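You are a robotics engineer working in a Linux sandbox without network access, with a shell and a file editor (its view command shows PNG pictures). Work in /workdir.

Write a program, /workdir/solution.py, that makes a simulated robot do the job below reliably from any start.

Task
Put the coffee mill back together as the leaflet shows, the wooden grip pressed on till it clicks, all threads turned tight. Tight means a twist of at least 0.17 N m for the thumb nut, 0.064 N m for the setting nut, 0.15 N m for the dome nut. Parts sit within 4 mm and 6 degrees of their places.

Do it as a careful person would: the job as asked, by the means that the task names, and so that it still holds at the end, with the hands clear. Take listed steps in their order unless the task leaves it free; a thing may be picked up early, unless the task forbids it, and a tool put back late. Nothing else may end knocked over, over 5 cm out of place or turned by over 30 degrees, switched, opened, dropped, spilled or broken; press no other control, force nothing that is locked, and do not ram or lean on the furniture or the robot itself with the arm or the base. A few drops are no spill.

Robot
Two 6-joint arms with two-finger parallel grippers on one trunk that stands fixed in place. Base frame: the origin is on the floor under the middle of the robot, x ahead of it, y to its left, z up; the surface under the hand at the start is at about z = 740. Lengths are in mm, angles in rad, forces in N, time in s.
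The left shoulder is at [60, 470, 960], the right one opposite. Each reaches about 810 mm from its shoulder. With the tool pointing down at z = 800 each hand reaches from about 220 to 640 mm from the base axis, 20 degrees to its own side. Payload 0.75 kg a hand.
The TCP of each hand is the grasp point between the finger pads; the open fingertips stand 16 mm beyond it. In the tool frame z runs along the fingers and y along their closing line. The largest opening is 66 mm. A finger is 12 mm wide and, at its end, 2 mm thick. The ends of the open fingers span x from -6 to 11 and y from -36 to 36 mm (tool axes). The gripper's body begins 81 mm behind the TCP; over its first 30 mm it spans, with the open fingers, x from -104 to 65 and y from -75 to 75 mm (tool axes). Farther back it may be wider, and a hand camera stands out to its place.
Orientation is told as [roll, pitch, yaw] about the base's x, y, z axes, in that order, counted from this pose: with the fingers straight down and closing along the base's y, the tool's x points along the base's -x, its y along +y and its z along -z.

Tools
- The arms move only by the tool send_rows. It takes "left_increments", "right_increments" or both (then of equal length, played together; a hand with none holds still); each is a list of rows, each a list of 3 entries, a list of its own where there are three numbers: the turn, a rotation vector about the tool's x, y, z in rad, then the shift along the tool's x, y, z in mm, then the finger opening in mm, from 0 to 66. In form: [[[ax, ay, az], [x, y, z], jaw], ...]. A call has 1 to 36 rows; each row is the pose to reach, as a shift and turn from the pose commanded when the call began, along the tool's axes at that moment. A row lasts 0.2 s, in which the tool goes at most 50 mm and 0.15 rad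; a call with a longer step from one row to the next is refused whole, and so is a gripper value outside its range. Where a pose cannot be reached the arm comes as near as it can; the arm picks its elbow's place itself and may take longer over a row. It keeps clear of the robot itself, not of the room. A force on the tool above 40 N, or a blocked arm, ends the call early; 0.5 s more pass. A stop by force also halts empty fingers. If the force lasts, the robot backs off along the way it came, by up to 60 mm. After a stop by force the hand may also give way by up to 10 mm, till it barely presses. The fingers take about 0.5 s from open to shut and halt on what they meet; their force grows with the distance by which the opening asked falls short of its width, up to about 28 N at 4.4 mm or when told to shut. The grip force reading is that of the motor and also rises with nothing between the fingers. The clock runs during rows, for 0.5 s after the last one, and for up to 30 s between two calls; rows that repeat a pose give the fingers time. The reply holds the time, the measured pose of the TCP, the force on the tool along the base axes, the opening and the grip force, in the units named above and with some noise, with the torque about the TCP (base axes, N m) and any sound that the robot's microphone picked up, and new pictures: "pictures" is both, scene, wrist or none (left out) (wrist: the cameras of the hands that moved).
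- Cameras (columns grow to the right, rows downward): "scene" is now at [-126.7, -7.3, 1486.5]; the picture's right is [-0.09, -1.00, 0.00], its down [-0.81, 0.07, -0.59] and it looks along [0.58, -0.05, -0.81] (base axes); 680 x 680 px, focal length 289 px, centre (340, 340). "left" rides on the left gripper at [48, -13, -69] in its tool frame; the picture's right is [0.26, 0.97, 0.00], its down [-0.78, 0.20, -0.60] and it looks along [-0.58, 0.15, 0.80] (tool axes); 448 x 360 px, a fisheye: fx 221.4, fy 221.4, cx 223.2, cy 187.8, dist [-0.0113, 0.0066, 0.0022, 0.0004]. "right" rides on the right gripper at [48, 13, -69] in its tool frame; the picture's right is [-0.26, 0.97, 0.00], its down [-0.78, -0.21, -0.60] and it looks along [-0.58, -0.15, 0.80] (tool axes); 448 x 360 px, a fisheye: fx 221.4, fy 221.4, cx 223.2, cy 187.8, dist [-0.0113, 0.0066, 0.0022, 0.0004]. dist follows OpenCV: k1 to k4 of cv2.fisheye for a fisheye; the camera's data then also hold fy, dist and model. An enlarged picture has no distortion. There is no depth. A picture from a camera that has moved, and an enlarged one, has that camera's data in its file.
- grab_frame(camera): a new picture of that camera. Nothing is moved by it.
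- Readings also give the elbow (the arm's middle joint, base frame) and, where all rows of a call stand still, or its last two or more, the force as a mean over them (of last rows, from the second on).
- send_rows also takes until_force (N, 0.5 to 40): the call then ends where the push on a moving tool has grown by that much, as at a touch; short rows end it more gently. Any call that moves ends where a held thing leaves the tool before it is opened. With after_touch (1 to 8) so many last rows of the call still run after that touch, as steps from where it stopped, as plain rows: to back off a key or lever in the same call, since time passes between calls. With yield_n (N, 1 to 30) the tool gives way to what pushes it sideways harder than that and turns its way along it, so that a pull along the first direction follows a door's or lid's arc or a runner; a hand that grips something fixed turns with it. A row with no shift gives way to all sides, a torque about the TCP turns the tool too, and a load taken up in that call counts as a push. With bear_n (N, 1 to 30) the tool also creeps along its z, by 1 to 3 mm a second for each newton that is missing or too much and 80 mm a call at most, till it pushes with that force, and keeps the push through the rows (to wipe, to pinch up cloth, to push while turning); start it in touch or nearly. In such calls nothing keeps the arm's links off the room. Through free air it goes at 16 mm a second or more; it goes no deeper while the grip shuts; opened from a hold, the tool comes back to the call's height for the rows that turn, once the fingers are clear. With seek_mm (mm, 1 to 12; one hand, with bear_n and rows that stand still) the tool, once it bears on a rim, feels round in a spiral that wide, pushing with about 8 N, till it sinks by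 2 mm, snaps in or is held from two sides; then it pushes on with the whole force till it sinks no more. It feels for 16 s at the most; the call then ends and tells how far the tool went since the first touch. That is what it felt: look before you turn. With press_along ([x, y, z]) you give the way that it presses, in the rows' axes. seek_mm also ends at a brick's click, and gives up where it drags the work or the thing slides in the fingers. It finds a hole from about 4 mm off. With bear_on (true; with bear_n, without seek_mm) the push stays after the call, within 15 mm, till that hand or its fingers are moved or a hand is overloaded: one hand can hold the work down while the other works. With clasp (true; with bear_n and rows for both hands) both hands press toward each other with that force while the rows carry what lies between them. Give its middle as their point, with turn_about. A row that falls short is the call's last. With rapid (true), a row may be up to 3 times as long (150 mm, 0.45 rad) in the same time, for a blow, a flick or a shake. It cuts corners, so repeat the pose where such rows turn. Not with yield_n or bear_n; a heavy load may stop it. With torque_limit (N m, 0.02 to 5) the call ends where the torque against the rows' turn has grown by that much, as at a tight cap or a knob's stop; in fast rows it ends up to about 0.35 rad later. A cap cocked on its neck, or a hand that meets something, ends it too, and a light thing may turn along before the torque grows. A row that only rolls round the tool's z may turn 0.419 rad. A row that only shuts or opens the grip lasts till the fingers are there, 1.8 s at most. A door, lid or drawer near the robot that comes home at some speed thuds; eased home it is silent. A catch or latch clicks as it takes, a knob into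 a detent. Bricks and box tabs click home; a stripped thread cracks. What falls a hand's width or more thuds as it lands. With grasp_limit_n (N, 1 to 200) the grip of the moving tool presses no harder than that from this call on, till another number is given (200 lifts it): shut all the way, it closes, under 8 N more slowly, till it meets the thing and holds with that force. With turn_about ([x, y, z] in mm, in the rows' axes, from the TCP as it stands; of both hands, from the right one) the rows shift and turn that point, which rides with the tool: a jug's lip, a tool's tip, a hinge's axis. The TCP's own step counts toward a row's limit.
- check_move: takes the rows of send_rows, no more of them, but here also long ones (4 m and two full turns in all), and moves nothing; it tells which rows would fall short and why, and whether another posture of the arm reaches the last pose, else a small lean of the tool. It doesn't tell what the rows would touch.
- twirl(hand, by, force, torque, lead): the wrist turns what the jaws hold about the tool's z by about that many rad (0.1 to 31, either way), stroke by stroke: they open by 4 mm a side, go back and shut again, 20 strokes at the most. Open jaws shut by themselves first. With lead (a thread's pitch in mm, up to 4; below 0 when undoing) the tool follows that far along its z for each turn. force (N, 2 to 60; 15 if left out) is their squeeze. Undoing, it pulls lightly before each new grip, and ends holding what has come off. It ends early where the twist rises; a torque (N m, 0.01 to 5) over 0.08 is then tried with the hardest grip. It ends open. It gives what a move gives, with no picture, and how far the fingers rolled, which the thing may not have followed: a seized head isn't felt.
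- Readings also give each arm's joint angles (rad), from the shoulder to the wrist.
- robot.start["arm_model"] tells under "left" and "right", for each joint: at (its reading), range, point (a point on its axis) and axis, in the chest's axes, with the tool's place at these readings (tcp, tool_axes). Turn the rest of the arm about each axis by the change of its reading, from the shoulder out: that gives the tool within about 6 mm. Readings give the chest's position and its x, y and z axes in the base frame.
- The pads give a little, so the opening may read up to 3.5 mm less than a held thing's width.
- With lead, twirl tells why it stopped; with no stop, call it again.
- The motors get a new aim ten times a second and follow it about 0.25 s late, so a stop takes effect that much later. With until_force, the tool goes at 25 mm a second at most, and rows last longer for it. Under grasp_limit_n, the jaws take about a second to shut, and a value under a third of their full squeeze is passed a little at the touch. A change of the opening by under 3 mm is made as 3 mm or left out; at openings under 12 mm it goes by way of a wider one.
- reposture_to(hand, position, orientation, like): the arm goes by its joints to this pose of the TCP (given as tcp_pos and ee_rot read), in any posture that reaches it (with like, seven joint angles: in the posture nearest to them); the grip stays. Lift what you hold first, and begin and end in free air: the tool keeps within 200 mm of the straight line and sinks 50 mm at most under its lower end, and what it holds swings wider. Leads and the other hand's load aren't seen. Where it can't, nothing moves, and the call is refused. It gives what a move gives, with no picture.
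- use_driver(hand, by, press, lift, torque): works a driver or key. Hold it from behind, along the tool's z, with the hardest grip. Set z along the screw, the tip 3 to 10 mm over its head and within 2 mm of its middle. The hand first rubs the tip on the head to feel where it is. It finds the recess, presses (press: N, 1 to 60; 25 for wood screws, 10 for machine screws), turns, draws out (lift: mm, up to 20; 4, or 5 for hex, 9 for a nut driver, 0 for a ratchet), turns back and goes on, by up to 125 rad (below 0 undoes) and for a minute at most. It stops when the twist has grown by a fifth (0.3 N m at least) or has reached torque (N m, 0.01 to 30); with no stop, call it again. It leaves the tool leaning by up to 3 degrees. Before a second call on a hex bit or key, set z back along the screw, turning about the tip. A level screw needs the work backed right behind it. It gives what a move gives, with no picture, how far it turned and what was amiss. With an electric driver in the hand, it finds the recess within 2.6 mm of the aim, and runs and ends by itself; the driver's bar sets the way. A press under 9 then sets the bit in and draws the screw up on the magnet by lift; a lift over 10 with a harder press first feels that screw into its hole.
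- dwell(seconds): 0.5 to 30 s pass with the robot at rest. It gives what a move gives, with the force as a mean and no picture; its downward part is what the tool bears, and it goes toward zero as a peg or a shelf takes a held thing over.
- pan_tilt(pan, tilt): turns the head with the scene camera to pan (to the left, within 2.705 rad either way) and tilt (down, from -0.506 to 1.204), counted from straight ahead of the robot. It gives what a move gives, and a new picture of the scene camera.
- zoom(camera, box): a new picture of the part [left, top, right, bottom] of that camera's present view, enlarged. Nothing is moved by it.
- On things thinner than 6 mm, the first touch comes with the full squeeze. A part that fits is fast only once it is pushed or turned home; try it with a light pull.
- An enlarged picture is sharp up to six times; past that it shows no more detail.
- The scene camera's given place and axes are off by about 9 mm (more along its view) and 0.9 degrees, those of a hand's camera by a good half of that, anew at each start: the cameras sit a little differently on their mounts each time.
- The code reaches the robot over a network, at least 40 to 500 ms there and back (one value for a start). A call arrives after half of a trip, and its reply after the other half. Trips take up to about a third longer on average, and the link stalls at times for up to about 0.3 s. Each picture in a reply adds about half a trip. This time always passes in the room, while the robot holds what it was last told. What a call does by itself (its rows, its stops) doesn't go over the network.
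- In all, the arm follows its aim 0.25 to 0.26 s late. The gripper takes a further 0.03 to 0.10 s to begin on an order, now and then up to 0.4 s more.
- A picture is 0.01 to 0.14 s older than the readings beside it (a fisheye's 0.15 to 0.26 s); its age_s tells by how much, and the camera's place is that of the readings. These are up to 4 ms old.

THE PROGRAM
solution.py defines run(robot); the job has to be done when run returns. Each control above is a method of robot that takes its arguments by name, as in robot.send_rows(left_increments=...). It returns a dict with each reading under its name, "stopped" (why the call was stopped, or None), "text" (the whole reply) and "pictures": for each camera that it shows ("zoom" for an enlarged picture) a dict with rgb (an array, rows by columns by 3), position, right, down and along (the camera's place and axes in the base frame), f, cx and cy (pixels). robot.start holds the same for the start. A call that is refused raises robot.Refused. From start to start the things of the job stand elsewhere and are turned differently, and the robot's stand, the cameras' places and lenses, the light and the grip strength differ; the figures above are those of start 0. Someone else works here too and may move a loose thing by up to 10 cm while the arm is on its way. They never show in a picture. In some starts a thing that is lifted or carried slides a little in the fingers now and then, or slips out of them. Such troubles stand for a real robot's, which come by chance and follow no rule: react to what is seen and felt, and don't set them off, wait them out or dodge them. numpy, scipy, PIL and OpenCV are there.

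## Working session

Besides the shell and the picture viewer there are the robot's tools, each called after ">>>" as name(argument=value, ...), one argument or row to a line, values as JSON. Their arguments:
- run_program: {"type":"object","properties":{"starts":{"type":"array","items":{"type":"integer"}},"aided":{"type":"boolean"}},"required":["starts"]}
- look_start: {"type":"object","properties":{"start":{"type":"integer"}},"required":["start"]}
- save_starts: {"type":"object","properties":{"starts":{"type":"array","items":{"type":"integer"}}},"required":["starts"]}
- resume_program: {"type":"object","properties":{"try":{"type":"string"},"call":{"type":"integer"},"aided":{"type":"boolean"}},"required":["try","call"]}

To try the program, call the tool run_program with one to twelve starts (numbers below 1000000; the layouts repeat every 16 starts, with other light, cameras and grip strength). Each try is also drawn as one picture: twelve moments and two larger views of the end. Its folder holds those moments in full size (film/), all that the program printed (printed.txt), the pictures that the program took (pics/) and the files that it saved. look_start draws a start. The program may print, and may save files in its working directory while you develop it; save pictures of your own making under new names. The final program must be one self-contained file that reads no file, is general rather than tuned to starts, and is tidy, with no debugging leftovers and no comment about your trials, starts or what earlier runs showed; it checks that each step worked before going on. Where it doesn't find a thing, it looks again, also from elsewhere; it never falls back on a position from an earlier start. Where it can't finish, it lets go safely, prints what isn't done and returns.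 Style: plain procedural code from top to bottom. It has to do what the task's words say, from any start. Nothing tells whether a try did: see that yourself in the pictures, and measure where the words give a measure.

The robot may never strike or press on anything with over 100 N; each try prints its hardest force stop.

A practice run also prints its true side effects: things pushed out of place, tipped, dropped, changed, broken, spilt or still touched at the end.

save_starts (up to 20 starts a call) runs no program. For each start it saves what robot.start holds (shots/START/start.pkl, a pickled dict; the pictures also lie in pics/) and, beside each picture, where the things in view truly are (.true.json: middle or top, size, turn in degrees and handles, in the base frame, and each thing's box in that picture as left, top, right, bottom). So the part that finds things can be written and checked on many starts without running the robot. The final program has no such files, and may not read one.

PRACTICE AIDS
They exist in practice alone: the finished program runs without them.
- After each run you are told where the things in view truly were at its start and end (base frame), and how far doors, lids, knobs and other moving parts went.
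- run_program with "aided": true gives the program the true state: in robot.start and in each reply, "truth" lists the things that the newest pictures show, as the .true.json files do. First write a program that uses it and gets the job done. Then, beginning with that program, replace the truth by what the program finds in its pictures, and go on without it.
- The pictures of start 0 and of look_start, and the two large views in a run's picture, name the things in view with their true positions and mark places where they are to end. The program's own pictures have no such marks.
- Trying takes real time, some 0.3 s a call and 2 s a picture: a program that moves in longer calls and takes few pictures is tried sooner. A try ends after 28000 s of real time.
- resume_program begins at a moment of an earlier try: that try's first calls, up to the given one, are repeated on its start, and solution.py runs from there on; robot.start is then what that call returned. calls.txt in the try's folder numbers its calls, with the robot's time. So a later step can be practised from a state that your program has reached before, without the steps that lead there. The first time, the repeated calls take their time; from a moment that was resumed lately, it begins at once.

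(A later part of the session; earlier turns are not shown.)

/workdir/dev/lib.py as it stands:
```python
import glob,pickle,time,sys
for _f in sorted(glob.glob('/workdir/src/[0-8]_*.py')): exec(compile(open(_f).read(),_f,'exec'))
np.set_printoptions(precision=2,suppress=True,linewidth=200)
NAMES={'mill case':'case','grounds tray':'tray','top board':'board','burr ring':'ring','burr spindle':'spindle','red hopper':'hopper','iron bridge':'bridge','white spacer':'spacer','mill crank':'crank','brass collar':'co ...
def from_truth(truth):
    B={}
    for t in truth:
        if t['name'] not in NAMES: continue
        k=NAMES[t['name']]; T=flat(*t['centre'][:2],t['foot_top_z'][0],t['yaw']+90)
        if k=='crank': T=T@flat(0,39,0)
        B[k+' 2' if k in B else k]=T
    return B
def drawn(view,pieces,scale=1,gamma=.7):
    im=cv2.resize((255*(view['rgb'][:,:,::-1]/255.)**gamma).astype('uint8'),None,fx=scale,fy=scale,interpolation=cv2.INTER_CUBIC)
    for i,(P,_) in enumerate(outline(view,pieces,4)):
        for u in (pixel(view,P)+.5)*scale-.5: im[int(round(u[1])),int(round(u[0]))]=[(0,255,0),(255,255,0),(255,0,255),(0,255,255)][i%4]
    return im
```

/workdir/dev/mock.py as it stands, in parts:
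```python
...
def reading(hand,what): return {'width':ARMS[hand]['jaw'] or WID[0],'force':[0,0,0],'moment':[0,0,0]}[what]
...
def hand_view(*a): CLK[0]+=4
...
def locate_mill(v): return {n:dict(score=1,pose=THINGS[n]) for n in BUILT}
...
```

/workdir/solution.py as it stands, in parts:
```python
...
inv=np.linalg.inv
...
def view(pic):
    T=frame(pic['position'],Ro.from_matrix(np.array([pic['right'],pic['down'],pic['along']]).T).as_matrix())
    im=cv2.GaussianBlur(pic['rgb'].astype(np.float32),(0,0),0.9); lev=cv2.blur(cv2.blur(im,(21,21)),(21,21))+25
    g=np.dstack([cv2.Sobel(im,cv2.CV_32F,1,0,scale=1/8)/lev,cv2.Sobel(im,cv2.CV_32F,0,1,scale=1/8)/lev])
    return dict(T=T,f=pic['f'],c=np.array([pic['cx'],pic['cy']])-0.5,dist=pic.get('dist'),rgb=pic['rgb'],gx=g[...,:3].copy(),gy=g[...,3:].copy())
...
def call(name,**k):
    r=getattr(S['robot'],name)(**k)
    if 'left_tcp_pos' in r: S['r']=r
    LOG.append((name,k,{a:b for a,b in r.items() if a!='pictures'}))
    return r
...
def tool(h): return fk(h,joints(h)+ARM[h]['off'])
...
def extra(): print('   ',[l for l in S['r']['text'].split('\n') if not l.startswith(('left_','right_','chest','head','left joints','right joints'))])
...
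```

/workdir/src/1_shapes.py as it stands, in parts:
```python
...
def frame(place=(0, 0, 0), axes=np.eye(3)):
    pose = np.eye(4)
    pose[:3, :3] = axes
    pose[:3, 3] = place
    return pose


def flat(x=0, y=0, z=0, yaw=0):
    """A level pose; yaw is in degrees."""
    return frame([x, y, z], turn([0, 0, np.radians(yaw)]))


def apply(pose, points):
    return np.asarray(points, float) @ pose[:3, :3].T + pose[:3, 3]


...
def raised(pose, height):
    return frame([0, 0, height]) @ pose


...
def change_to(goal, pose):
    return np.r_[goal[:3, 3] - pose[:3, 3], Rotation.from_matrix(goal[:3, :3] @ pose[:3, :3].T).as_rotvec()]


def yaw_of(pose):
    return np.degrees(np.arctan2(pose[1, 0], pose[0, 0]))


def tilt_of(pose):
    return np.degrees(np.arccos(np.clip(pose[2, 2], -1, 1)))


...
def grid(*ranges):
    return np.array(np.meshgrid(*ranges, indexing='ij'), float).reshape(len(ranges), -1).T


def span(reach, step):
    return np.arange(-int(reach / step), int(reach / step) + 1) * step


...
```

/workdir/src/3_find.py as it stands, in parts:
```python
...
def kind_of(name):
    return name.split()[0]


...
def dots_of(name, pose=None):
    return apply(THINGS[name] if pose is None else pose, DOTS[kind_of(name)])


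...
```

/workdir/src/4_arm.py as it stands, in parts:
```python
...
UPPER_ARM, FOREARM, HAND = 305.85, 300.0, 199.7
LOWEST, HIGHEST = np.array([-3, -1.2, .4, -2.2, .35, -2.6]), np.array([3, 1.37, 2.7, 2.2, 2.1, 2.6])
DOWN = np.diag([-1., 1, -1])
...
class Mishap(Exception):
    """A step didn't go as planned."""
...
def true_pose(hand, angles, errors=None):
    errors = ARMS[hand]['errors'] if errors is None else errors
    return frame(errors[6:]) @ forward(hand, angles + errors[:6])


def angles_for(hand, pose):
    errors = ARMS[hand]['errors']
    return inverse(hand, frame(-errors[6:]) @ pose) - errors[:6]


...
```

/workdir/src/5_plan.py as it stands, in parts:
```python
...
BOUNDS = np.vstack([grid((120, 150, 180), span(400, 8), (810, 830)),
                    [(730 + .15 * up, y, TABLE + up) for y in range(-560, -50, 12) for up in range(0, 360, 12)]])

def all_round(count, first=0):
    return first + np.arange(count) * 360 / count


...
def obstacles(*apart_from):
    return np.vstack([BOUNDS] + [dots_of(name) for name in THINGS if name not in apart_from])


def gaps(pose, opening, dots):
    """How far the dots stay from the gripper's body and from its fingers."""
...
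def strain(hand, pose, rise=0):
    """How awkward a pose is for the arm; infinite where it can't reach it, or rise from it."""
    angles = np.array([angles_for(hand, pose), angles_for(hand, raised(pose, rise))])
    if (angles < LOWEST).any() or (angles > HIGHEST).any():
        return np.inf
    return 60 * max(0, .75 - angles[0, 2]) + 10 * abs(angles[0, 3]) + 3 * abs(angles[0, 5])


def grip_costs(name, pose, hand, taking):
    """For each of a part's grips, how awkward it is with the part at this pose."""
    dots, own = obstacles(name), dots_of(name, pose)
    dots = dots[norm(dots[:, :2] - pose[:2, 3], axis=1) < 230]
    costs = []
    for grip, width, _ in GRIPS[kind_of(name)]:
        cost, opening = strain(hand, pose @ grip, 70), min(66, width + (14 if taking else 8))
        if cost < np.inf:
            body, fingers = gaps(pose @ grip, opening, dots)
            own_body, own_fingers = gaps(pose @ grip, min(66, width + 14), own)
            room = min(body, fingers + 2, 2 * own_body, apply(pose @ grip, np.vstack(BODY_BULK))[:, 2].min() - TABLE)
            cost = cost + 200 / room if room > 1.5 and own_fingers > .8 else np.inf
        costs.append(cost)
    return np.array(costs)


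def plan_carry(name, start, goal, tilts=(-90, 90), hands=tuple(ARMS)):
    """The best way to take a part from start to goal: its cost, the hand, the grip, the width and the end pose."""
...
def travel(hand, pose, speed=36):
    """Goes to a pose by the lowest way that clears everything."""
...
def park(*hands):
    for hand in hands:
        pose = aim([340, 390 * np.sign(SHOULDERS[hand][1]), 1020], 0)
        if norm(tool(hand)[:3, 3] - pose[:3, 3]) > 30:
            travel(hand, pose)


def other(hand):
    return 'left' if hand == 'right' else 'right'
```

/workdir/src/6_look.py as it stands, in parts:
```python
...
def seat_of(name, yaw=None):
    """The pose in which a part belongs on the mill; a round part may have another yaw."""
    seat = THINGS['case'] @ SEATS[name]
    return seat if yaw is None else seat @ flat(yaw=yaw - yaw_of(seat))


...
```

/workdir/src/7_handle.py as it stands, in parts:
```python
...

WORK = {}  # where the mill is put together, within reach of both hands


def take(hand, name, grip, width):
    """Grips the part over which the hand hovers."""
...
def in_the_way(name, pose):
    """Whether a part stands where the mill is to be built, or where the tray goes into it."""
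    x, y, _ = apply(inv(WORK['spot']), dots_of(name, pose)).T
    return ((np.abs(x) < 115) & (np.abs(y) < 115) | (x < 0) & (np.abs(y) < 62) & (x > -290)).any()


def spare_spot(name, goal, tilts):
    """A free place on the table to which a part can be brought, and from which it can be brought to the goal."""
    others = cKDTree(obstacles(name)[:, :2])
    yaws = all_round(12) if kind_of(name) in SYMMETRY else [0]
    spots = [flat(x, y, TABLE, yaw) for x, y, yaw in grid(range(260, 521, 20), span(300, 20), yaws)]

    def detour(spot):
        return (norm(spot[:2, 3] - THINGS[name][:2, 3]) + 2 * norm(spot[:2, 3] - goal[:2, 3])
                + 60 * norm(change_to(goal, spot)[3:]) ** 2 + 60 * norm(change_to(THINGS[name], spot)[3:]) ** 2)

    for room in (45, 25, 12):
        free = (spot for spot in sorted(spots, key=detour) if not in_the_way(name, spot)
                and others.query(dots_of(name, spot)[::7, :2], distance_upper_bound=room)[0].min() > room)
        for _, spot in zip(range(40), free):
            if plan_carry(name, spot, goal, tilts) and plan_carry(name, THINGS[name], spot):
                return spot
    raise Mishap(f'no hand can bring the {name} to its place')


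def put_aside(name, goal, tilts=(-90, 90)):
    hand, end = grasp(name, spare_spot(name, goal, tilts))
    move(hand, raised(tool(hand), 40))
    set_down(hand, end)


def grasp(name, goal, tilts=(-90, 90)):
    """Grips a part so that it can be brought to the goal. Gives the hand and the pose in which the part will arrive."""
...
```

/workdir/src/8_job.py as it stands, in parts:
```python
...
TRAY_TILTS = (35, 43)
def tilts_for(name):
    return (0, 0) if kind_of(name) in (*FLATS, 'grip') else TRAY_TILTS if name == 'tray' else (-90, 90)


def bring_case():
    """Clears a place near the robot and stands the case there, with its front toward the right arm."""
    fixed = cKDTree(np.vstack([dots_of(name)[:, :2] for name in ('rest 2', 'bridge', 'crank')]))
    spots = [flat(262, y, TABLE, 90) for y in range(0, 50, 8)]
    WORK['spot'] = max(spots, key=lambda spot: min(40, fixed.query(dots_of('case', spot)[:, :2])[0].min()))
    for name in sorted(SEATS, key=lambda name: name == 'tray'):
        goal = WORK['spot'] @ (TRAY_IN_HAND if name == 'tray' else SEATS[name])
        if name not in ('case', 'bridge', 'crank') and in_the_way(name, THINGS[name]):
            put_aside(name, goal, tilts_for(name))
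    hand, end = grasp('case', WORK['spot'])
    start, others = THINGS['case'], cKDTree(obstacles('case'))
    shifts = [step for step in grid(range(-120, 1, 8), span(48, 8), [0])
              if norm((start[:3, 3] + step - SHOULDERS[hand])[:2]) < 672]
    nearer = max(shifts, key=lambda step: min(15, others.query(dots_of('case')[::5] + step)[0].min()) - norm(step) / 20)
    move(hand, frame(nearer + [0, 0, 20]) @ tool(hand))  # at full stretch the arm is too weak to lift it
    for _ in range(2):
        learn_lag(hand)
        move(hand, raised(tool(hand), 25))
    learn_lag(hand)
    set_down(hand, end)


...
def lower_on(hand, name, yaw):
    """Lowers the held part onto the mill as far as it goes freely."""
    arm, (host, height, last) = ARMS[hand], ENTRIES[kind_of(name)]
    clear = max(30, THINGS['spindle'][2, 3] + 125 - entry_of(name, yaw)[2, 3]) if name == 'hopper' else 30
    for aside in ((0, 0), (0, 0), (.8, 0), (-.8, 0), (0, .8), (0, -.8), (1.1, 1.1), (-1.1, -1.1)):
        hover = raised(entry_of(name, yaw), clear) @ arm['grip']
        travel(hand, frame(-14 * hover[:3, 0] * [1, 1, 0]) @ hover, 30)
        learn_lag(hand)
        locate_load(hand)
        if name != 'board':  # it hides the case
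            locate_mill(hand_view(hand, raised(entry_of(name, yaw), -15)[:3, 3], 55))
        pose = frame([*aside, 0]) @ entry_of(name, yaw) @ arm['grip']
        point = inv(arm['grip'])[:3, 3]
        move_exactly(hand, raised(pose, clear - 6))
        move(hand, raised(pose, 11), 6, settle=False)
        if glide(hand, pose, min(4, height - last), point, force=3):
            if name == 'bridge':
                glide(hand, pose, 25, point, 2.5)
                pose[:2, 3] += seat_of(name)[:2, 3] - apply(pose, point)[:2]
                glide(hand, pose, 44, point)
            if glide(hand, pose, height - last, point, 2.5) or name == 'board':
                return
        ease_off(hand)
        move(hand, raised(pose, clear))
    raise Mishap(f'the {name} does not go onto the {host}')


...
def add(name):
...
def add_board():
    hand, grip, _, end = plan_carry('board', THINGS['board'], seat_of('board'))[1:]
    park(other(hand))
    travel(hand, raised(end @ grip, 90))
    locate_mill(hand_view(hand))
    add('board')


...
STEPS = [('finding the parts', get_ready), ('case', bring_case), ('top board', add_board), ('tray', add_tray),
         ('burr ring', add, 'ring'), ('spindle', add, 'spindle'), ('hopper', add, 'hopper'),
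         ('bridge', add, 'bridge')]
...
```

```bash
cd /workdir/dev && cat > t3.py <<'E'
exec(open('/workdir/dev/lib.py').read())
LAY=pickle.load(open('/workdir/dev/layouts.pkl','rb'))
for s in range(16):
    THINGS.clear(); THINGS.update(from_truth(LAY[s])); THINGS['rest'] = THINGS['board'] @ flat(z=-10); del THINGS['case']
    X=THINGS['board']; o=[]
    for g,w,c in GRIPS['board']:
        q=angles_for('left',X@g); q2=angles_for('left',raised(X@g,70))
        t=-np.degrees(np.arcsin((X@g)[2,0]))
        if min(q[2],q2[2])>.1 and t>0: o.append((round(q[1],2),round(min(q[2],q2[2]),2),round(t),g[:2,3].round().tolist(),np.round(gaps(X@g,w+14,obstacles('board')),1).tolist(),np.round(gaps(X@g,w+14,dots_of('board')),1).tolist(),round(apply(X@g, np.vstack(BODY_BULK))[:, 2].min() - TABLE,1)))
    print(s,X[:2,3],round(yaw_of(X)),bool(plan_carry('board',X,flat(262,0,825,90))),[tuple(map(lambda v: v if isinstance(v,list) else float(v),a)) for a in sorted(o)[:2]])
E
python3 t3.py
```

```text
0 [671. 154.] -18 True [(1.18, 1.03, 50.0, [-6.0, 41.0], [16.4, 7.6], [25.0, 1.2], 22.6), (1.18, 1.1, 56.0, [-7.0, 41.0], [8.2, 7.6], [25.0, -0.2], 12.4)]
1 [702. 142.] 25 True [(1.36, 0.7, 56.0, [-41.0, 7.0], [25.0, 8.4], [25.0, -0.2], 12.4), (1.37, 0.62, 50.0, [-41.0, 6.0], [25.0, 8.4], [25.0, 1.2], 22.6)]
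2 [652. 161.] 16 True [(1.19, 0.92, 43.0, [-5.0, 41.0], [15.9, 6.8], [25.0, 1.4], 34.3), (1.2, 0.99, 50.0, [-6.0, 41.0], [8.2, 7.6], [25.0, 1.2], 22.6)]
3 [660. 106.] 5 True [(1.27, 0.82, 50.0, [-6.0, 41.0], [4.5, 7.6], [25.0, 1.2], 22.6), (1.28, 0.88, 56.0, [-7.0, 41.0], [-1.8, 7.6], [25.0, -0.2], 12.4)]
4 [705. 136.] -4 True [(1.31, 0.8, 56.0, [-7.0, 41.0], [1.8, 7.6], [25.0, -0.2], 12.4), (1.32, 0.72, 50.0, [-6.0, 41.0], [9.1, 7.6], [25.0, 1.2], 22.6)]
5 [674. 113.] -6 True [(1.26, 0.85, 50.0, [-6.0, 41.0], [7.1, 7.6], [25.0, 1.2], 22.6), (1.26, 0.92, 56.0, [-7.0, 41.0], [-0.2, 7.6], [25.0, -0.2], 12.4)]
6 [692. 156.] 2 True [(1.26, 0.86, 50.0, [-6.0, 41.0], [9.1, 7.6], [25.0, 1.2], 22.6), (1.26, 0.93, 56.0, [-7.0, 41.0], [1.9, 7.6], [25.0, -0.2], 12.4)]
7 [679. 136.] 30 True [(1.26, 0.85, 50.0, [-41.0, 6.0], [22.0, 8.4], [25.0, 1.2], 22.6), (1.26, 0.92, 56.0, [-41.0, 7.0], [18.9, 8.4], [25.0, -0.2], 12.4)]
8 [646. 149.] 17 True [(1.2, 0.91, 43.0, [-41.0, 5.0], [24.3, 8.9], [25.0, 1.4], 34.3), (1.2, 0.98, 50.0, [-41.0, 6.0], [15.9, 8.4], [25.0, 1.2], 22.6)]
9 [643. 123.] 10 True [(1.22, 0.87, 43.0, [-5.0, 41.0], [25.0, 6.8], [25.0, 1.4], 34.3), (1.22, 0.95, 50.0, [-6.0, 41.0], [25.0, 7.6], [25.0, 1.2], 22.6)]
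10 [680. 160.] 20 True [(1.28, 0.8, 50.0, [-41.0, 6.0], [25.0, 8.4], [25.0, 1.2], 22.6), (1.29, 0.71, 43.0, [-41.0, 5.0], [25.0, 8.9], [25.0, 1.4], 34.3)]
11 [685. 107.] -30 False [(1.31, 0.81, 56.0, [-7.0, -41.0], [25.0, 7.6], [25.0, -0.2], 12.4), (1.31, 0.81, 56.0, [-7.0, 41.0], [14.8, 7.6], [25.0, -0.2], 12.4)]
12 [692. 123.] 8 True [(1.36, 0.64, 50.0, [-6.0, 41.0], [15.3, 7.6], [25.0, 1.2], 22.6), (1.36, 0.71, 56.0, [-7.0, 41.0], [6.7, 7.6], [25.0, -0.2], 12.4)]
13 [687. 134.] 25 True [(1.32, 0.73, 50.0, [-41.0, 6.0], [24.2, 8.4], [25.0, 1.2], 22.6), (1.32, 0.8, 56.0, [-41.0, 7.0], [14.4, 8.4], [25.0, -0.2], 12.4)]
14 [696. 151.] -32 True [(1.26, 0.84, 50.0, [-6.0, -41.0], [25.0, 7.6], [25.0, 1.2], 22.6), (1.26, 0.93, 56.0, [-7.0, -41.0], [23.5, 7.6], [25.0, -0.2], 12.4)]
15 [687. 150.] 29 True [(1.27, 0.83, 50.0, [-41.0, 6.0], [17.6, 8.4], [25.0, 1.2], 22.6), (1.27, 0.89, 56.0, [-41.0, 7.0], [14.0, 8.4], [25.0, -0.2], 12.4)]
```

```bash
cd /workdir && python3 - <<'E'
p='/workdir/src/5_plan.py'; s=open(p).read()
s=s.replace("""    return 60 * max(0, .75 - angles[0, 2]) + 10 * abs(angles[0, 3]) + 3 * abs(angles[0, 5])
""","""    _, shoulder, elbow, forearm, _, wrist = angles[0]
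    return 1000 * max(0, shoulder - 1.34) + 60 * max(0, .75 - elbow) + 10 * abs(forearm) + 3 * abs(wrist)
""")
s=s.replace("""            body, fingers = gaps(pose @ grip, opening, dots)
""","""            body, fingers = np.min([gaps(raised(pose @ grip, up), opening, dots) for up in (0, 30)], 0)
""")
s=s.replace("""            cost = cost + 200 / room if room > 1.5 and own_fingers > .8 else np.inf
""","""            cost = cost + 200 / room + 60 * (own_fingers < .8) if room > 1.5 and own_fingers > -.5 else np.inf
""")
open(p,'w').write(s)
p='/workdir/src/4_arm.py'; s=open(p).read()
s=s.replace("[3, 1.37, 2.7","[3, 1.41, 2.7")
open(p,'w').write(s)
p='/workdir/src/7_handle.py'; s=open(p).read()
s=s.replace("""        free = (spot for spot in sorted(spots, key=detour) if not in_the_way(name, spot)
""","""        free = (spot for spot in sorted(spots, key=detour)
                if not in_the_way(name, spot) and norm(spot[:2, 3] - WORK['spot'][:2, 3]) > 135 + room
""")
open(p,'w').write(s)
p='/workdir/src/8_job.py'; s=open(p).read()
s=s.replace("""    hand, grip, _, end = plan_carry('board', THINGS['board'], seat_of('board'))[1:]
    park(other(hand))
    travel(hand, raised(end @ grip, 90))
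    locate_mill(hand_view(hand))
    add('board')
""","""    plan = plan_carry('board', THINGS['board'], seat_of('board'))
    if plan:  # the board will hide the case, so the hand first looks from there without it
        _, hand, grip, _, end = plan
        park(other(hand))
        travel(hand, raised(end @ grip, 70) @ frame([0, 0, -40]))
        locate_mill(hand_view(hand))
    add('board')
""").replace("""        if name != 'board':  # it hides the case
""","""        if name != 'board':
""")
open(p,'w').write(s)
E
cd dev; (python3 mock.py 0 1 2 3 4 5 6 7 c > /tmp/m1.txt & python3 mock.py 10 11 12 13 14 15 c > /tmp/m2.txt; wait); cat /tmp/m1.txt /tmp/m2.txt | sed 's/t-0/0/g; s/az//g; s/\/t/\//g' | sed -E 's/ [a-z]+( 2)?:[lr]:-?[0-9]+\/(0|12)>-?[0-9]+\/(0|12)( |$)/ /g; s/ [a-z]+( 2)?:[lr]:-?[0-9]+\/(0|12)>-?[0-9]+\/(0|12)( |$)/ /g' | cut -c1-500
```

```text
== 0 thumb:l:-4/0>-45/0@340,220,-60 case:r:-1/24>-270/24@262,48,90 board:l:-18/35>-90/35 tray:l:15/0>30/0@480,80,30 tray:r:30/43>-270/43 bridge:r:82/0>0/0 setting:l:-37/0>-54/0 dome:r:-1/12>68/12@440,20,90 
   sim 1126s calls 517 cpu 9
== 1 tray:l:-6/12>0/12@460,0,-0 case:r:83/43>-180/43@262,-0,90 board:l:-245/-43>-60/-43@320,240,-150 tray:r:0/24>0/24@500,-0,0 tray:r:0/43>-270/43 bridge:r:81/0>-0/0 setting:l:-15/0>-54/0 grip:r:43/12>45/12@440,-40,-0 
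   sim 1154s calls 530 cpu 10
== 2 thumb 2:l:-47/0>-45/0@280,180,-30 tray:l:0/0>60/0@380,180,60 case:r:-6/35>-270/35@262,0,90 board:l:16/24>-90/24 tray:l:-120/0>-120/0@400,200,60 tray:r:60/43>-270/43 bridge:r:84/0>0/0 setting:l:-16/0>-54/0 grip:r:10/0>60/0
   sim 1110s calls 515 cpu 7
== 3 case:r:80/43>-180/43@262,-0,90 board:l:5/35>-90/35 tray:l:-171/12>-90/12@440,40,90 tray:r:-270/43>-270/43 bridge:r:-242/0>-0/0 setting:l:-17/0>-54/0 grip:r:21/0>60/0
   sim 1051s calls 482 cpu 6
== 4 case:r:11/43>-270/43@262,-0,90 board:l:-4/50>-90/50 tray:l:30/0>-270/0@420,100,90 tray:r:-270/43>-270/43 bridge:r:57/0>0/0 setting:l:-42/12>-36/12@440,60,-0 dome:r:-50/0>68/0 grip:r:9/35>-225/35@440,-100,135 
   sim 1125s calls 514 cpu 8
== 5 tray:l:-24/0>30/0@440,40,30 case:r:6/35>-270/35@262,-0,90 board:l:-6/43>-90/43 tray:l:30/0>90/0@440,60,90 tray:r:90/43>-270/43 bridge:r:72/0>0/0 thumb 2:l:-23/12>-45/12@420,100,0 spacer:l:-37/24>-15/24 dome:r:11/0>68/0 
   sim 1120s calls 515 cpu 7
== 6 case:r:-2/43>-270/43@262,-0,90 board:l:2/35>-90/35 tray:l:6/12>30/12@480,40,30 tray:r:30/43>-270/43 bridge:r:-236/0>0/0 setting:l:-20/12>-72/12@420,100,-36 dome:r:8/0>68/0 grip:r:54/12>45/12@440,-60,0 
   sim 1118s calls 514 cpu 8
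== 7 tray:r:8/0>0/0@440,-40,-0 case:r:-4/43>-270/43@262,-0,90 board:l:-240/-35>-30/-35@420,240,-120 tray:r:0/0>-0/0@480,-40,-0 tray:r:-0/43>-270/43 bridge:r:-261/0>0/0 spacer:l:-44/24>-15/24 setting:l:-18/12>-72/12@420,100,-72 dome:r:33/0>68/0 grip:r:5/35>-210/35@420,-100,150 
   sim 1188s calls 545 cpu 9
== 10 tray:r:13/0>0/0@440,-40,-0 case:r:-6/35>-270/35@262,-0,90 board:l:20/43>-90/43 tray:r:0/0>-0/0@480,-40,-0 tray:r:-0/43>-270/43 bridge:r:65/0>0/0 setting:l:-30/0>-54/0 grip:r:1/24>45/24@440,-100,45 
   sim 1111s calls 514 cpu 9
== 11 case:r:-90/-35>0/-35@262,0,90 board:l:-30/43>-90/43 tray:l:-155/12>-90/12@440,40,90 tray:r:-270/43>-270/43 bridge:r:-247/0>0/0 setting:l:-20/12>-72/12@400,120,-72 dome:r:11/0>68/0 grip:r:49/12>45/12@440,-60,-30 
   sim 1107s calls 514 cpu 9
== 12 tray:r:34/12>60/12@440,40,60 case:r:10/43>-270/43@262,-0,90 board:l:8/50>-90/50 tray:l:-120/12>-90/12@440,40,90 tray:r:-270/43>-270/43 bridge:r:85/0>0/0 setting:l:-39/0>-54/0 grip:r:12/12>45/12@360,-160,15 
   sim 1118s calls 514 cpu 8
== 13 case:r:77/24>-180/24@262,0,90 board:l:-245/-43>-60/-43@320,300,-150 tray:l:3/12>30/12@480,40,30 tray:r:30/43>-270/43 bridge:r:-247/0>-0/0 setting:l:-20/0>-54/0 grip:r:7/12>45/12@440,-60,45 
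   sim 1117s calls 513 cpu 8
== 14 case:r:4/43>-270/43@262,-0,90 board:l:-32/43>-90/43 tray:r:6/43>-270/43 bridge:r:87/0>0/0 thumb:l:-48/12>-45/12@440,40,-30 setting:l:-22/0>-54/0 grip:r:-1/35>-195/35@360,-160,-180 
   sim 1086s calls 498 cpu 7
== 15 thumb:l:-45/0>-45/0@320,180,0 case:r:8/35>-270/35@262,-0,90 board:l:-241/-43>-30/-43@400,300,-120 
   MISHAP no hand can bring the tray to its place

   sim 220s calls 98 cpu 6
```

```bash
cd /workdir && python3 - <<'E'
p='/workdir/src/7_handle.py'; s=open(p).read()
a=s.index("def spare_spot"); b=s.index("def put_aside")
s=s[:a]+'''def spare_spot(name, goal, tilts):
    """A free place on the table to which a part can be brought, and from which it can be brought to the goal."""
    others = cKDTree(obstacles(name)[:, :2])
    footprint = DOTS[kind_of(name)][::len(DOTS[kind_of(name)]) // 150 + 1]
    turning = kind_of(name) in SYMMETRY
    spots = grid(range(260, 601, 20), span(280, 20), all_round(12) if turning else [0])
    detours = sum(weight * norm(spots[:, :2] - pose[:2, 3], axis=1)
                  + turning * ((spots[:, 2] - yaw_of(pose) + 180) % 360 - 180) ** 2 / 50
                  for pose, weight in ((THINGS[name], 1), (goal, 1.5)))
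    spots = [flat(x, y, TABLE, yaw) for x, y, yaw in spots[np.argsort(detours)]]
    for room in (45, 25, 12):
        free = (spot for spot in spots if norm(spot[:2, 3] - WORK['spot'][:2, 3]) > 135 + room
                and apply(spot, footprint)[:, 1].max() < 335 - room
                and others.query(apply(spot, footprint)[:, :2], distance_upper_bound=room)[0].min() > room
                and not in_the_way(name, spot))
        for _, spot in zip(range(80), free):
            if plan_carry(name, spot, goal, tilts) and plan_carry(name, THINGS[name], spot):
                return spot
    raise Mishap(f'no hand can bring the {name} to its place')


'''+s[b:]
s=s.replace("""WORK = {}  # where the mill is put together, within reach of both hands


""","")
open(p,'w').write(s)
p='/workdir/src/5_plan.py'; s=open(p).read()
s=s.replace("""    return np.vstack([BOUNDS] + [dots_of(name) for name in THINGS if name not in apart_from])
""","""    return np.vstack([BOUNDS, *WORK['reserved'], *(dots_of(name) for name in THINGS if name not in apart_from)])
""")
s=s.replace("""

def all_round""","""WORK = {'spot': None, 'reserved': []}  # where the mill is put together, and the room kept for it till it is there


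def all_round""")
open(p,'w').write(s)
p='/workdir/src/8_job.py'; s=open(p).read()
s=s.replace("""    for name in sorted(SEATS, key=lambda name: name == 'tray'):
""","""    WORK['reserved'] = [dots_of('case', WORK['spot'])]
    for name in sorted(SEATS, key=lambda name: name == 'tray'):
""").replace("""    hand, end = grasp('case', WORK['spot'])
""","""    WORK['reserved'] = []
    hand, end = grasp('case', WORK['spot'])
""").replace("""    return (0, 0) if kind_of(name) in (*FLATS, 'grip') else TRAY_TILTS if name == 'tray' else (-90, 90)
""","""    return {'dome': (0, 0), 'tray': TRAY_TILTS}.get(name, (-90, 90))
""")
open(p,'w').write(s)
E
cat > src/9_dev.py <<'E'

# ================================================================ development hook
import time as _time, pickle as _pickle, base64 as _b64, traceback as _tb, resource as _res
np.set_printoptions(precision=1, suppress=True, linewidth=220)
cv2.setNumThreads(1)
_N = {'mill case': 'case', 'grounds tray': 'tray', 'top board': 'board', 'burr ring': 'ring', 'burr spindle': 'spindle', 'red hopper': 'hopper', 'iron bridge': 'bridge', 'white spacer': 'spacer', 'mill crank': 'crank', 'brass collar': 'collar', 'thumb nut': 'thumb', 'setting nut': 'setting', 'dome nut': 'dome', 'wooden grip': 'grip'}
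_D = dict(n=0, truth=[], log=[], view=None, fit=None, pic=None)
_G = globals()
def _p(*a): print(f"[{_D['n']} {ROBOT['now'].get('t', 0):.0f}s]", *a, file=_D['f'], flush=True)
def _wrap(name):
    def deco(f):
        if name in _G:
            old = _G[name]; _G[name] = lambda *a, **k: f(old, *a, **k)
    return deco
def _desc(T): return f"{T[:3,3]} az{(np.degrees(np.arctan2(T[1,1],T[0,1]))+90)%360-180:.0f}/t{-np.degrees(np.arcsin(T[2,0])):.0f}"
def _err(name, pose=None):
    pose = THINGS[name] if pose is None else pose; k = kind_of(name); V = SHAPES[k]['corners']
    c = apply(pose, (V.min(0) + V.max(0)) / 2); T = [t for t in _D['truth'] if _N.get(t['name']) == k]
    if not T: return f'{name} {pose[:3,3]} y{yaw_of(pose):.1f} t{tilt_of(pose):.1f}'
    t = min(T, key=lambda t: norm(c - t['centre'])); m = 360 / {**SYMMETRY, **FLATS}.get(k, 1e9)
    return f"{name} {pose[:3,3]} y{yaw_of(pose):.0f} ERR{c - t['centre']} dy{(yaw_of(pose) - t['yaw'] - 90 + m / 2) % m - m / 2:.1f} t{tilt_of(pose):.1f}/{t.get('tilt')}"
@_wrap('call')
def _(old, control, **k):
    r = old(control, **k); _D['n'] += 1
    if r.get('pictures'): _D['truth'] = r.get('truth') or []
    _D['log'].append((_D['n'], control, {a: b for a, b in r.items() if a not in ('pictures', 'text') and (a != 'truth' or r.get('pictures'))}))
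    news = [l for l in r['text'].split('\n') if l and not l.startswith(('left', 'right', 'chest', 'head', 't:', 'stops so', 'picture')) or 'reach' in l]
    if news and control not in ('zoom', 'grab_frame', 'pan_tilt') or r.get('stopped'): _p('NEWS', control, str(news)[:300])
    return r
@_wrap('fit')
def _(old, views, pieces, *a):
    old(views, pieces, *a); _D['fit'] = views, pieces
def _draw(tag, which=-1):
    if not _D['fit']: return
    views, pieces = _D['fit']; view = views[which]
    keep = {k: v for k, v in view.items() if k in ('f', 'centre', 'dist', 'size')}
    names = {id(s): k for k, s in SHAPES.items()}; names.update({id(FINGERS[s]): f'F{s}' for s in FINGERS}); names.update({id(FINGERTIPS[s]): f'T{s}' for s in FINGERS})
    pk = lambda shapes: [(names[id(s)], o) for s, o in shapes]
    _pickle.dump(dict(keep, n=view.get('n'), rig=view['rig']['pose'], mount=view['mount'], screens=pk(view['screens']), truth=_D['truth'], before=_D.get('before'),
                      pieces=[dict(t, shapes=pk(t['shapes'])) for t in view.get('shows', pieces)]), open(f"v{_D['n']:04d}_{tag.replace(' ', '')}.pkl", 'wb'))
def _state():
    strip = lambda v: {k: x for k, x in v.items() if k in ('f', 'centre', 'dist', 'size', 'mount')}
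    return _pickle.dumps(dict(THINGS=THINGS, BUILT=BUILT, WORK=WORK, n=_D['n'], ARMS={h: {k: strip(v) if k == 'lens' else v for k, v in a.items()} for h, a in ARMS.items()},
                              SCENE={k: strip(v) if k == 'view' else v for k, v in SCENE.items()}, now={k: v for k, v in ROBOT['now'].items() if k.startswith(('left', 'right'))}))
@_wrap('view_of')
def _(old, *a):
    _D['before'] = _state(); return dict(old(*a), n=_D['n'])
@_wrap('search')
def _(old, views, name, *a):
    r = old(views, name, *a); _p('search', name, f'{r[0]:.2f}', None if r[1] is None else _err(name, r[1])); return r
@_wrap('find_mount')
def _(old, hand):
    try: old(hand)
    finally: _p('mount', hand, change_to(ARMS[hand]['mount'], np.eye(4)) * [1, 1, 1, 57, 57, 57], f"{_D['fit'][0][0]['rig']['score']:.2f}"); _draw('mount', 0)
@_wrap('place_view')
def _(old, hand, view):
    r = old(hand, view); g = view['rig']; _p('place_view', hand, r, f"{g['score']:.2f}/{g['seen']}", change_to(g['pose'], g['guess']) * [1, 1, 1, 57, 57, 57]); _draw('cal'); return r
@_wrap('solve_errors')
def _(old, hand, views):
    old(hand, views); _D['res' + hand] = np.array([change_to(v['rig']['pose'], true_pose(hand, v['joints'])) * [1, 1, 1, 57, 57, 57] for v in views])
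@_wrap('calibrate')
def _(old, views):
    old(views)
    for h in ARMS: _p('errors', h, np.degrees(ARMS[h]['errors'][:6]), ARMS[h]['errors'][6:], 'rms', (_D['res' + h] ** 2).mean(0) ** .5 * [1, 1, 1, 10, 10, 10], len(_D['res' + h]))
    _draw('scene', 1)
    if _D['truth']: call('grab_frame', camera='scene')
    for n in THINGS: _p('  ', _err(n))
@_wrap('locate')
def _(old, hand, name, *a):
    before = THINGS[name]; r = old(hand, name, *a); t = _D['fit'][1][0]
    _p('locate', hand, r, f"{t['score']:.2f}/{t['seen']}", 'moved', change_to(t['pose'], before)[:3], _err(name, t['pose'])); _draw('loc_' + name); return r
@_wrap('locate_load')
def _(old, hand):
    arm = ARMS[hand]; name = arm['held']
    try: return old(hand)
    finally:
        t = _D['fit'][1][0]; _p('load', f"{t['score']:.2f}/{t['seen']}", change_to(t['pose'], frame([3, 0, 9])) * [1, 1, 1, 57, 57, 57], _err(name, tool(hand) @ inv(arm['grip']))); _draw('load_' + name)
@_wrap('locate_mill')
def _(old, view, *a, **k):
    before = THINGS['case']; r = None
    try: r = old(view, *a, **k); return r
    finally:
        _p('mill', change_to(THINGS['case'], before) * [1, 1, 1, 57, 57, 57], ' '.join(f"{n[:3]} {t['score']:.2f}/{t['seen']}" for n, t in r.items()) if r else _D['fit'][1][0]['score']); _draw('mill')
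        for n in dict.fromkeys(['case', *(['spindle'] if 'spindle' in BUILT else []), *BUILT[-2:]]): _p('    ', _err(n))
@_wrap('take')
def _(old, hand, name, grip, width):
    try: old(hand, name, grip, width)
    finally: _p('take', hand, name, _desc(tool(hand)), 'miss', change_to(inv(THINGS[name] @ grip) @ tool(hand), np.eye(4)) * [1, 1, 1, 57, 57, 57], 'w', reading(hand, 'width'))
@_wrap('let_go')
def _(old, hand, *a):
    _p('let_go', _desc(tool(hand)), 'w', reading(hand, 'width')); old(hand, *a)
@_wrap('put_aside')
def _(old, name, *a):
    _p('put_aside', name); old(name, *a)
@_wrap('shift')
def _(old, hand, *a, **k):
    old(hand, *a, **k)
    if 'trace' in _D: _D['trace'].append((tool(hand), reading(hand, 'force')[2]))
@_wrap('glide')
def _(old, hand, pose, depth, point, *a, **k):
    _D['trace'] = [(tool(hand), reading(hand, 'force')[2])]; r = None
    try: r = old(hand, pose, depth, point, *a, **k); return r
    finally:
        E = np.array([np.r_[apply(T, point) - apply(pose, point), f] for T, f in _D.pop('trace')])[-14:].T
        _p('glide', r, depth, *(['\n     x', E[0], '\n     y', E[1], '\n     z', E[2], '\n     F', E[3]] if not r else ['at0', E[:3, np.abs(E[2]).argmin()], 'end', E[:, -1]]))
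_oi = Mishap.__init__
def _mi(self, *a): _oi(self, *a); _p('MISHAP', *a); print(_D['n'], 'MISHAP', *a)
Mishap.__init__ = _mi
def _step(i, title, f):
    def g(*a):
        open(f'state{i}.pkl', 'wb').write(_state()); _p(f'======== step {i} {title} cpu {_time.process_time():.0f}'); return f(*a)
    return g
_run = run
def run(robot):
    _D['f'] = open('log.txt', 'w'); ROBOT.update(link=robot, now=robot.start)
    STEPS[:] = [(t, _step(i, t, f), *a) for i, (t, f, *a) in enumerate(STEPS)][_FIRST:_LAST + 1]
    if _STATE:
        S = _pickle.loads(_b64.b64decode(_STATE)); THINGS.update(S['THINGS']); BUILT[:] = S['BUILT']; WORK.update(S['WORK']); SCENE.update(S['SCENE']); _D['n'] = S['n']
        for h in ARMS: ARMS[h].update(S['ARMS'][h])
        for k, v in S['now'].items(): robot.start.setdefault(k, v)
    try: _G.get('_main', _run)(robot)
    except Exception: print(_tb.format_exc()[-900:])
    _pickle.dump(_D['log'], open('calls.pkl', 'wb')); open(f'state{_LAST + 1}.pkl', 'wb').write(_state())
    print('calls', _D['n'], 'cpu', round(_time.process_time()), 'MB', _res.getrusage(0).ru_maxrss // 1024)
E
cat > mk.py <<'E'
#!/usr/bin/env python3
"""mk.py final | mk.py [last] [run first] [extra.py]"""
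import sys,glob,base64,pickle,py_compile
src=''.join(open(f).read() for f in sorted(glob.glob('/workdir/src/[0-8]*.py')))
A=[a for a in sys.argv[1:] if not a.endswith('.py')]
if A[:1]!=['final']:
    last=int(A[0]) if A else 99; first=0; st=''
    if len(A)>1:
        first=int(A[2]); raw=open(f'/workdir/runs/{A[1]}/state{first}.pkl','rb').read(); st=base64.b64encode(raw).decode(); print('resume',A[1],'call',pickle.loads(raw)['n'])
    src+=open('/workdir/src/9_dev.py').read()+f'_FIRST,_LAST,_STATE={first},{last},"{st}"\n'+''.join(open(a).read() for a in sys.argv[1:] if a.endswith('.py'))
open('/workdir/solution.py','w').write(src); py_compile.compile('/workdir/solution.py',doraise=True); print(len(src.split('\n')),'lines')
E
chmod +x mk.py; sed -i 's/\[0-8\]_\*/[0-8]*/' dev/lib.py; ./mk.py 3
cd dev; (python3 mock.py 0 1 2 3 4 5 6 7 c > /tmp/m1.txt & python3 mock.py 10 11 12 13 14 15 c > /tmp/m2.txt; wait); cat /tmp/m1.txt /tmp/m2.txt | sed 's/t-0/0/g; s/az//g; s/\/t/\//g' | tr ' ' '\n' | grep -E '@|==|MISHAP|NEAR|LIMIT|ROW' | grep -v case | tr '\n' ' ' | sed 's/==/\n/g'
```

```text
1495 lines

 thumb:l:-154/24>-75/24@460,-20,60 tray:l:15/12>30/12@520,80,30 dome:r:-1/12>68/12@440,20,90 
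 tray:l:-6/0>60/0@320,200,60 board:l:-65/50>-30/50@560,-20,60 tray:l:-120/0>-120/0@320,220,60 
 2:l:-137/0>-45/0@280,180,60 tray:l:0/-12>60/-12@400,200,60 
 tray:l:9/12>30/12@480,40,30 
 tray:l:30/0>-270/0@420,100,90 
 tray:l:-24/0>30/0@460,40,30 tray:l:30/0>90/0@440,60,90 
 tray:l:6/12>30/12@480,40,30 
 tray:r:-172/-12>-90/-12@440,40,90 board:l:-240/-35>-30/-35@440,220,-120 
 tray:l:-167/-12>-150/-12@320,180,30 tray:l:-150/0>-120/0@340,200,60 
 tray:l:-155/12>-90/12@440,40,90 
 tray:l:34/-12>90/-12@440,40,90 
 board:l:-65/43>-60/43@540,-60,30 tray:l:3/12>30/12@480,40,30 
 
 thumb:l:-45/0>-45/0@320,180,0 board:l:-61/35>-60/35@560,100,30 tray:l:-23/12>30/12@480,40,30 
```

```bash
cd /workdir && python3 - <<'E'
p='/workdir/src/7_handle.py'; s=open(p).read()
s=s.replace("""        for _, spot in zip(range(80), free):
            if plan_carry(name, spot, goal, tilts) and plan_carry(name, THINGS[name], spot):
                return spot
""","""        good = []
        for _, spot in zip(range(80), free):
            onward = plan_carry(name, spot, goal, tilts)
            there = onward and plan_carry(name, THINGS[name], spot)
            if there:
                good.append((there[0] + onward[0], spot))
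            if len(good) == (12 if turning else 3):
                break
        if good:
            return min(good, key=lambda entry: entry[0])[1]
""")
open(p,'w').write(s)
p='/workdir/src/8_job.py'; s=open(p).read()
s=s.replace("""[dots_of('case', WORK['spot'])]""","""[dots_of(name, WORK['spot'] @ SEATS[name]) for name in ('case', 'board')]""")
open(p,'w').write(s)
E
./mk.py 7
```

```text
1502 lines
```

>>> run_program(
  starts=[9,0,4],
  aided=true,
)

```text
start 9: the program ran to its end; ended at 178 s after 93 calls; force stops 0; side effects: none; picture: runs/043_start9/film.png
truly, at the start (base frame, mm): mill case middle [648.0, -47.0, 812.0], turned -96.0 degrees; grounds tray middle [482.0, 36.0, 757.0], turned -108.0 degrees; top board middle [643.0, 123.0, 754.0], turned -80.0 degrees; burr ring middle [573.0, -170.0, 752.0], turned -111.0 degrees; burr spindle middle [566.0, -247.0, 797.0], turned -126.0 degrees; red hopper middle [679.0, -197.0, 756.0], turned -91.0 degrees; iron bridge middle [411.0, -118.0, 753.0], turned -78.0 degrees; white spacer middle [441.0, 122.0, 746.0], turned -88.0 degrees; mill crank middle [358.0, -128.0, 761.0], turned -78.0 degrees; brass collar middle [517.0, -272.0, 744.0], turned -97.0 degrees; thumb nut middle [371.0, 39.0, 746.0], turned -59.0 degrees; thumb nut middle [438.0, 173.0, 746.0], turned -93.0 degrees; setting nut middle [540.0, 234.0, 745.0], turned -55.0 degrees; dome nut middle [446.0, -229.0, 749.0], turned -98.0 degrees; wooden grip middle [543.0, -333.0, 759.0], turned -68.0 degrees; red wound bobbin middle [390.0, -810.0, 746.0], turned -90.0 degrees
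truly, at the end (base frame, mm): mill case middle [648.0, -47.0, 812.0], turned -96.0 degrees; grounds tray middle [482.0, 36.0, 757.0], turned -108.0 degrees; top board middle [643.0, 123.0, 754.0], turned -80.0 degrees; burr ring middle [573.0, -170.0, 752.0], turned -111.0 degrees; burr spindle middle [566.0, -247.0, 797.0], turned -126.0 degrees; red hopper middle [679.0, -197.0, 756.0], turned -91.0 degrees; iron bridge middle [411.0, -118.0, 753.0], turned -78.0 degrees; white spacer middle [441.0, 122.0, 746.0], turned -88.0 degrees; mill crank middle [358.0, -128.0, 761.0], turned -78.0 degrees; brass collar middle [517.0, -272.0, 744.0], turned -97.0 degrees; thumb nut middle [371.0, 39.0, 746.0], turned -59.0 degrees; thumb nut middle [438.0, 173.0, 746.0], turned -93.0 degrees; setting nut middle [540.0, 234.0, 745.0], turned -55.0 degrees; dome nut middle [446.0, -229.0, 749.0], turned -98.0 degrees; wooden grip middle [543.0, -333.0, 759.0], turned -68.0 degrees; blue xylophone bar middle [445.0, 440.0, 745.0], turned -92.0 degrees
93 MISHAP the thumb 2 could not be gripped
Stopped, as the thumb 2 could not be gripped. Not done: case, top board, tray, burr ring, spindle, hopper, bridge
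calls 93 cpu 13 MB 356

start 0: the program ran to its end; ended at 482 s after 289 calls; force stops 0; side effects: none; picture: runs/043_start0/film.png
truly, at the start (base frame, mm): mill case middle [587.0, -48.0, 812.0], turned -91.0 degrees; grounds tray middle [486.0, 79.0, 757.0], turned -75.0 degrees; top board middle [671.0, 154.0, 754.0], turned -108.0 degrees; burr ring middle [544.0, -182.0, 752.0], turned -63.0 degrees; burr spindle middle [472.0, -231.0, 797.0], turned -118.0 degrees; red hopper middle [645.0, -235.0, 756.0], turned -97.0 degrees; iron bridge middle [391.0, -112.0, 753.0], turned -98.0 degrees; white spacer middle [524.0, 191.0, 746.0], turned -58.0 degrees; mill crank middle [338.0, -104.0, 761.0], turned -98.0 degrees; brass collar middle [510.0, -338.0, 744.0], turned -81.0 degrees; thumb nut middle [385.0, 69.0, 746.0], turned -109.0 degrees; thumb nut middle [412.0, 189.0, 746.0], turned -99.0 degrees; setting nut middle [578.0, 271.0, 745.0], turned -91.0 degrees; dome nut middle [566.0, -308.0, 749.0], turned -69.0 degrees; wooden grip middle [619.0, -355.0, 759.0], turned -96.0 degrees; bridge rest middle [364.0, -108.0, 745.0], turned -98.0 degrees
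truly, at the end (base frame, mm): mill case middle [260.0, 58.0, 812.0], turned 2.0 degrees; grounds tray middle [259.0, 39.0, 767.0], turned 2.0 degrees; top board middle [260.0, 58.0, 829.0], turned -178.0 degrees; burr ring middle [259.0, 57.0, 825.0], turned -118.0 degrees; burr spindle middle [258.0, 55.0, 867.0], turned -73.0 degrees; red hopper middle [631.0, -242.0, 774.0], turned -77.0 degrees; iron bridge middle [391.0, -112.0, 753.0], turned -98.0 degrees; white spacer middle [524.0, 191.0, 746.0], turned -58.0 degrees; mill crank middle [338.0, -104.0, 761.0], turned -98.0 degrees; brass collar middle [510.0, -338.0, 744.0], turned -81.0 degrees; thumb nut middle [320.0, 214.0, 746.0], turned 24.0 degrees; thumb nut middle [412.0, 189.0, 746.0], turned -99.0 degrees; setting nut middle [578.0, 271.0, 745.0], turned -91.0 degrees; dome nut middle [566.0, -308.0, 749.0], turned -69.0 degrees; wooden grip middle [619.0, -355.0, 759.0], turned -96.0 degrees; blue xylophone bar middle [445.0, 440.0, 745.0], turned -92.0 degrees
288 MISHAP the fingers did not close on the hopper as they should
Stopped, as the fingers did not close on the hopper as they should. Not done: hopper, bridge
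calls 289 cpu 17 MB 354

start 4: the program ran to its end; ended at 261 s after 147 calls; force stops 0; side effects: none; picture: runs/043_start4/film.png
truly, at the start (base frame, mm): mill case middle [645.0, -56.0, 812.0], turned -79.0 degrees; grounds tray middle [451.0, 58.0, 757.0], turned -60.0 degrees; top board middle [705.0, 136.0, 754.0], turned -94.0 degrees; burr ring middle [482.0, -67.0, 752.0], turned -74.0 degrees; burr spindle middle [568.0, -271.0, 797.0], turned -84.0 degrees; red hopper middle [657.0, -211.0, 756.0], turned -65.0 degrees; iron bridge middle [448.0, -215.0, 753.0], turned -123.0 degrees; white spacer middle [502.0, 156.0, 746.0], turned -85.0 degrees; mill crank middle [402.0, -185.0, 761.0], turned -123.0 degrees; brass collar middle [465.0, -308.0, 744.0], turned -78.0 degrees; thumb nut middle [545.0, 232.0, 746.0], turned -67.0 degrees; thumb nut middle [446.0, 259.0, 746.0], turned -91.0 degrees; setting nut middle [595.0, 153.0, 745.0], turned -96.0 degrees; dome nut middle [627.0, -378.0, 749.0], turned -73.0 degrees; wooden grip middle [695.0, -347.0, 759.0], turned -81.0 degrees; bridge rest middle [425.0, -201.0, 745.0], turned -123.0 degrees
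truly, at the end (base frame, mm): mill case middle [263.0, 3.0, 812.0], turned 0.0 degrees; grounds tray middle [451.0, 58.0, 757.0], turned -60.0 degrees; top board middle [261.0, 3.0, 872.0], turned -180.0 degrees; burr ring middle [482.0, -67.0, 752.0], turned -74.0 degrees; burr spindle middle [568.0, -271.0, 797.0], turned -84.0 degrees; red hopper middle [657.0, -211.0, 756.0], turned -65.0 degrees; iron bridge middle [448.0, -215.0, 753.0], turned -123.0 degrees; white spacer middle [502.0, 156.0, 746.0], turned -85.0 degrees; mill crank middle [402.0, -185.0, 761.0], turned -123.0 degrees; brass collar middle [465.0, -308.0, 744.0], turned -78.0 degrees; thumb nut middle [545.0, 232.0, 746.0], turned -67.0 degrees; thumb nut middle [446.0, 259.0, 746.0], turned -91.0 degrees; setting nut middle [595.0, 153.0, 745.0], turned -96.0 degrees; dome nut middle [627.0, -378.0, 749.0], turned -73.0 degrees; wooden grip middle [695.0, -347.0, 759.0], turned -81.0 degrees; blue xylophone bar middle [445.0, 440.0, 745.0], turned -92.0 degrees
146 MISHAP the mill is not where it was
Stopped, as the mill is not where it was. Not done: top board, tray, burr ring, spindle, hopper, bridge
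calls 147 cpu 11 MB 355
```

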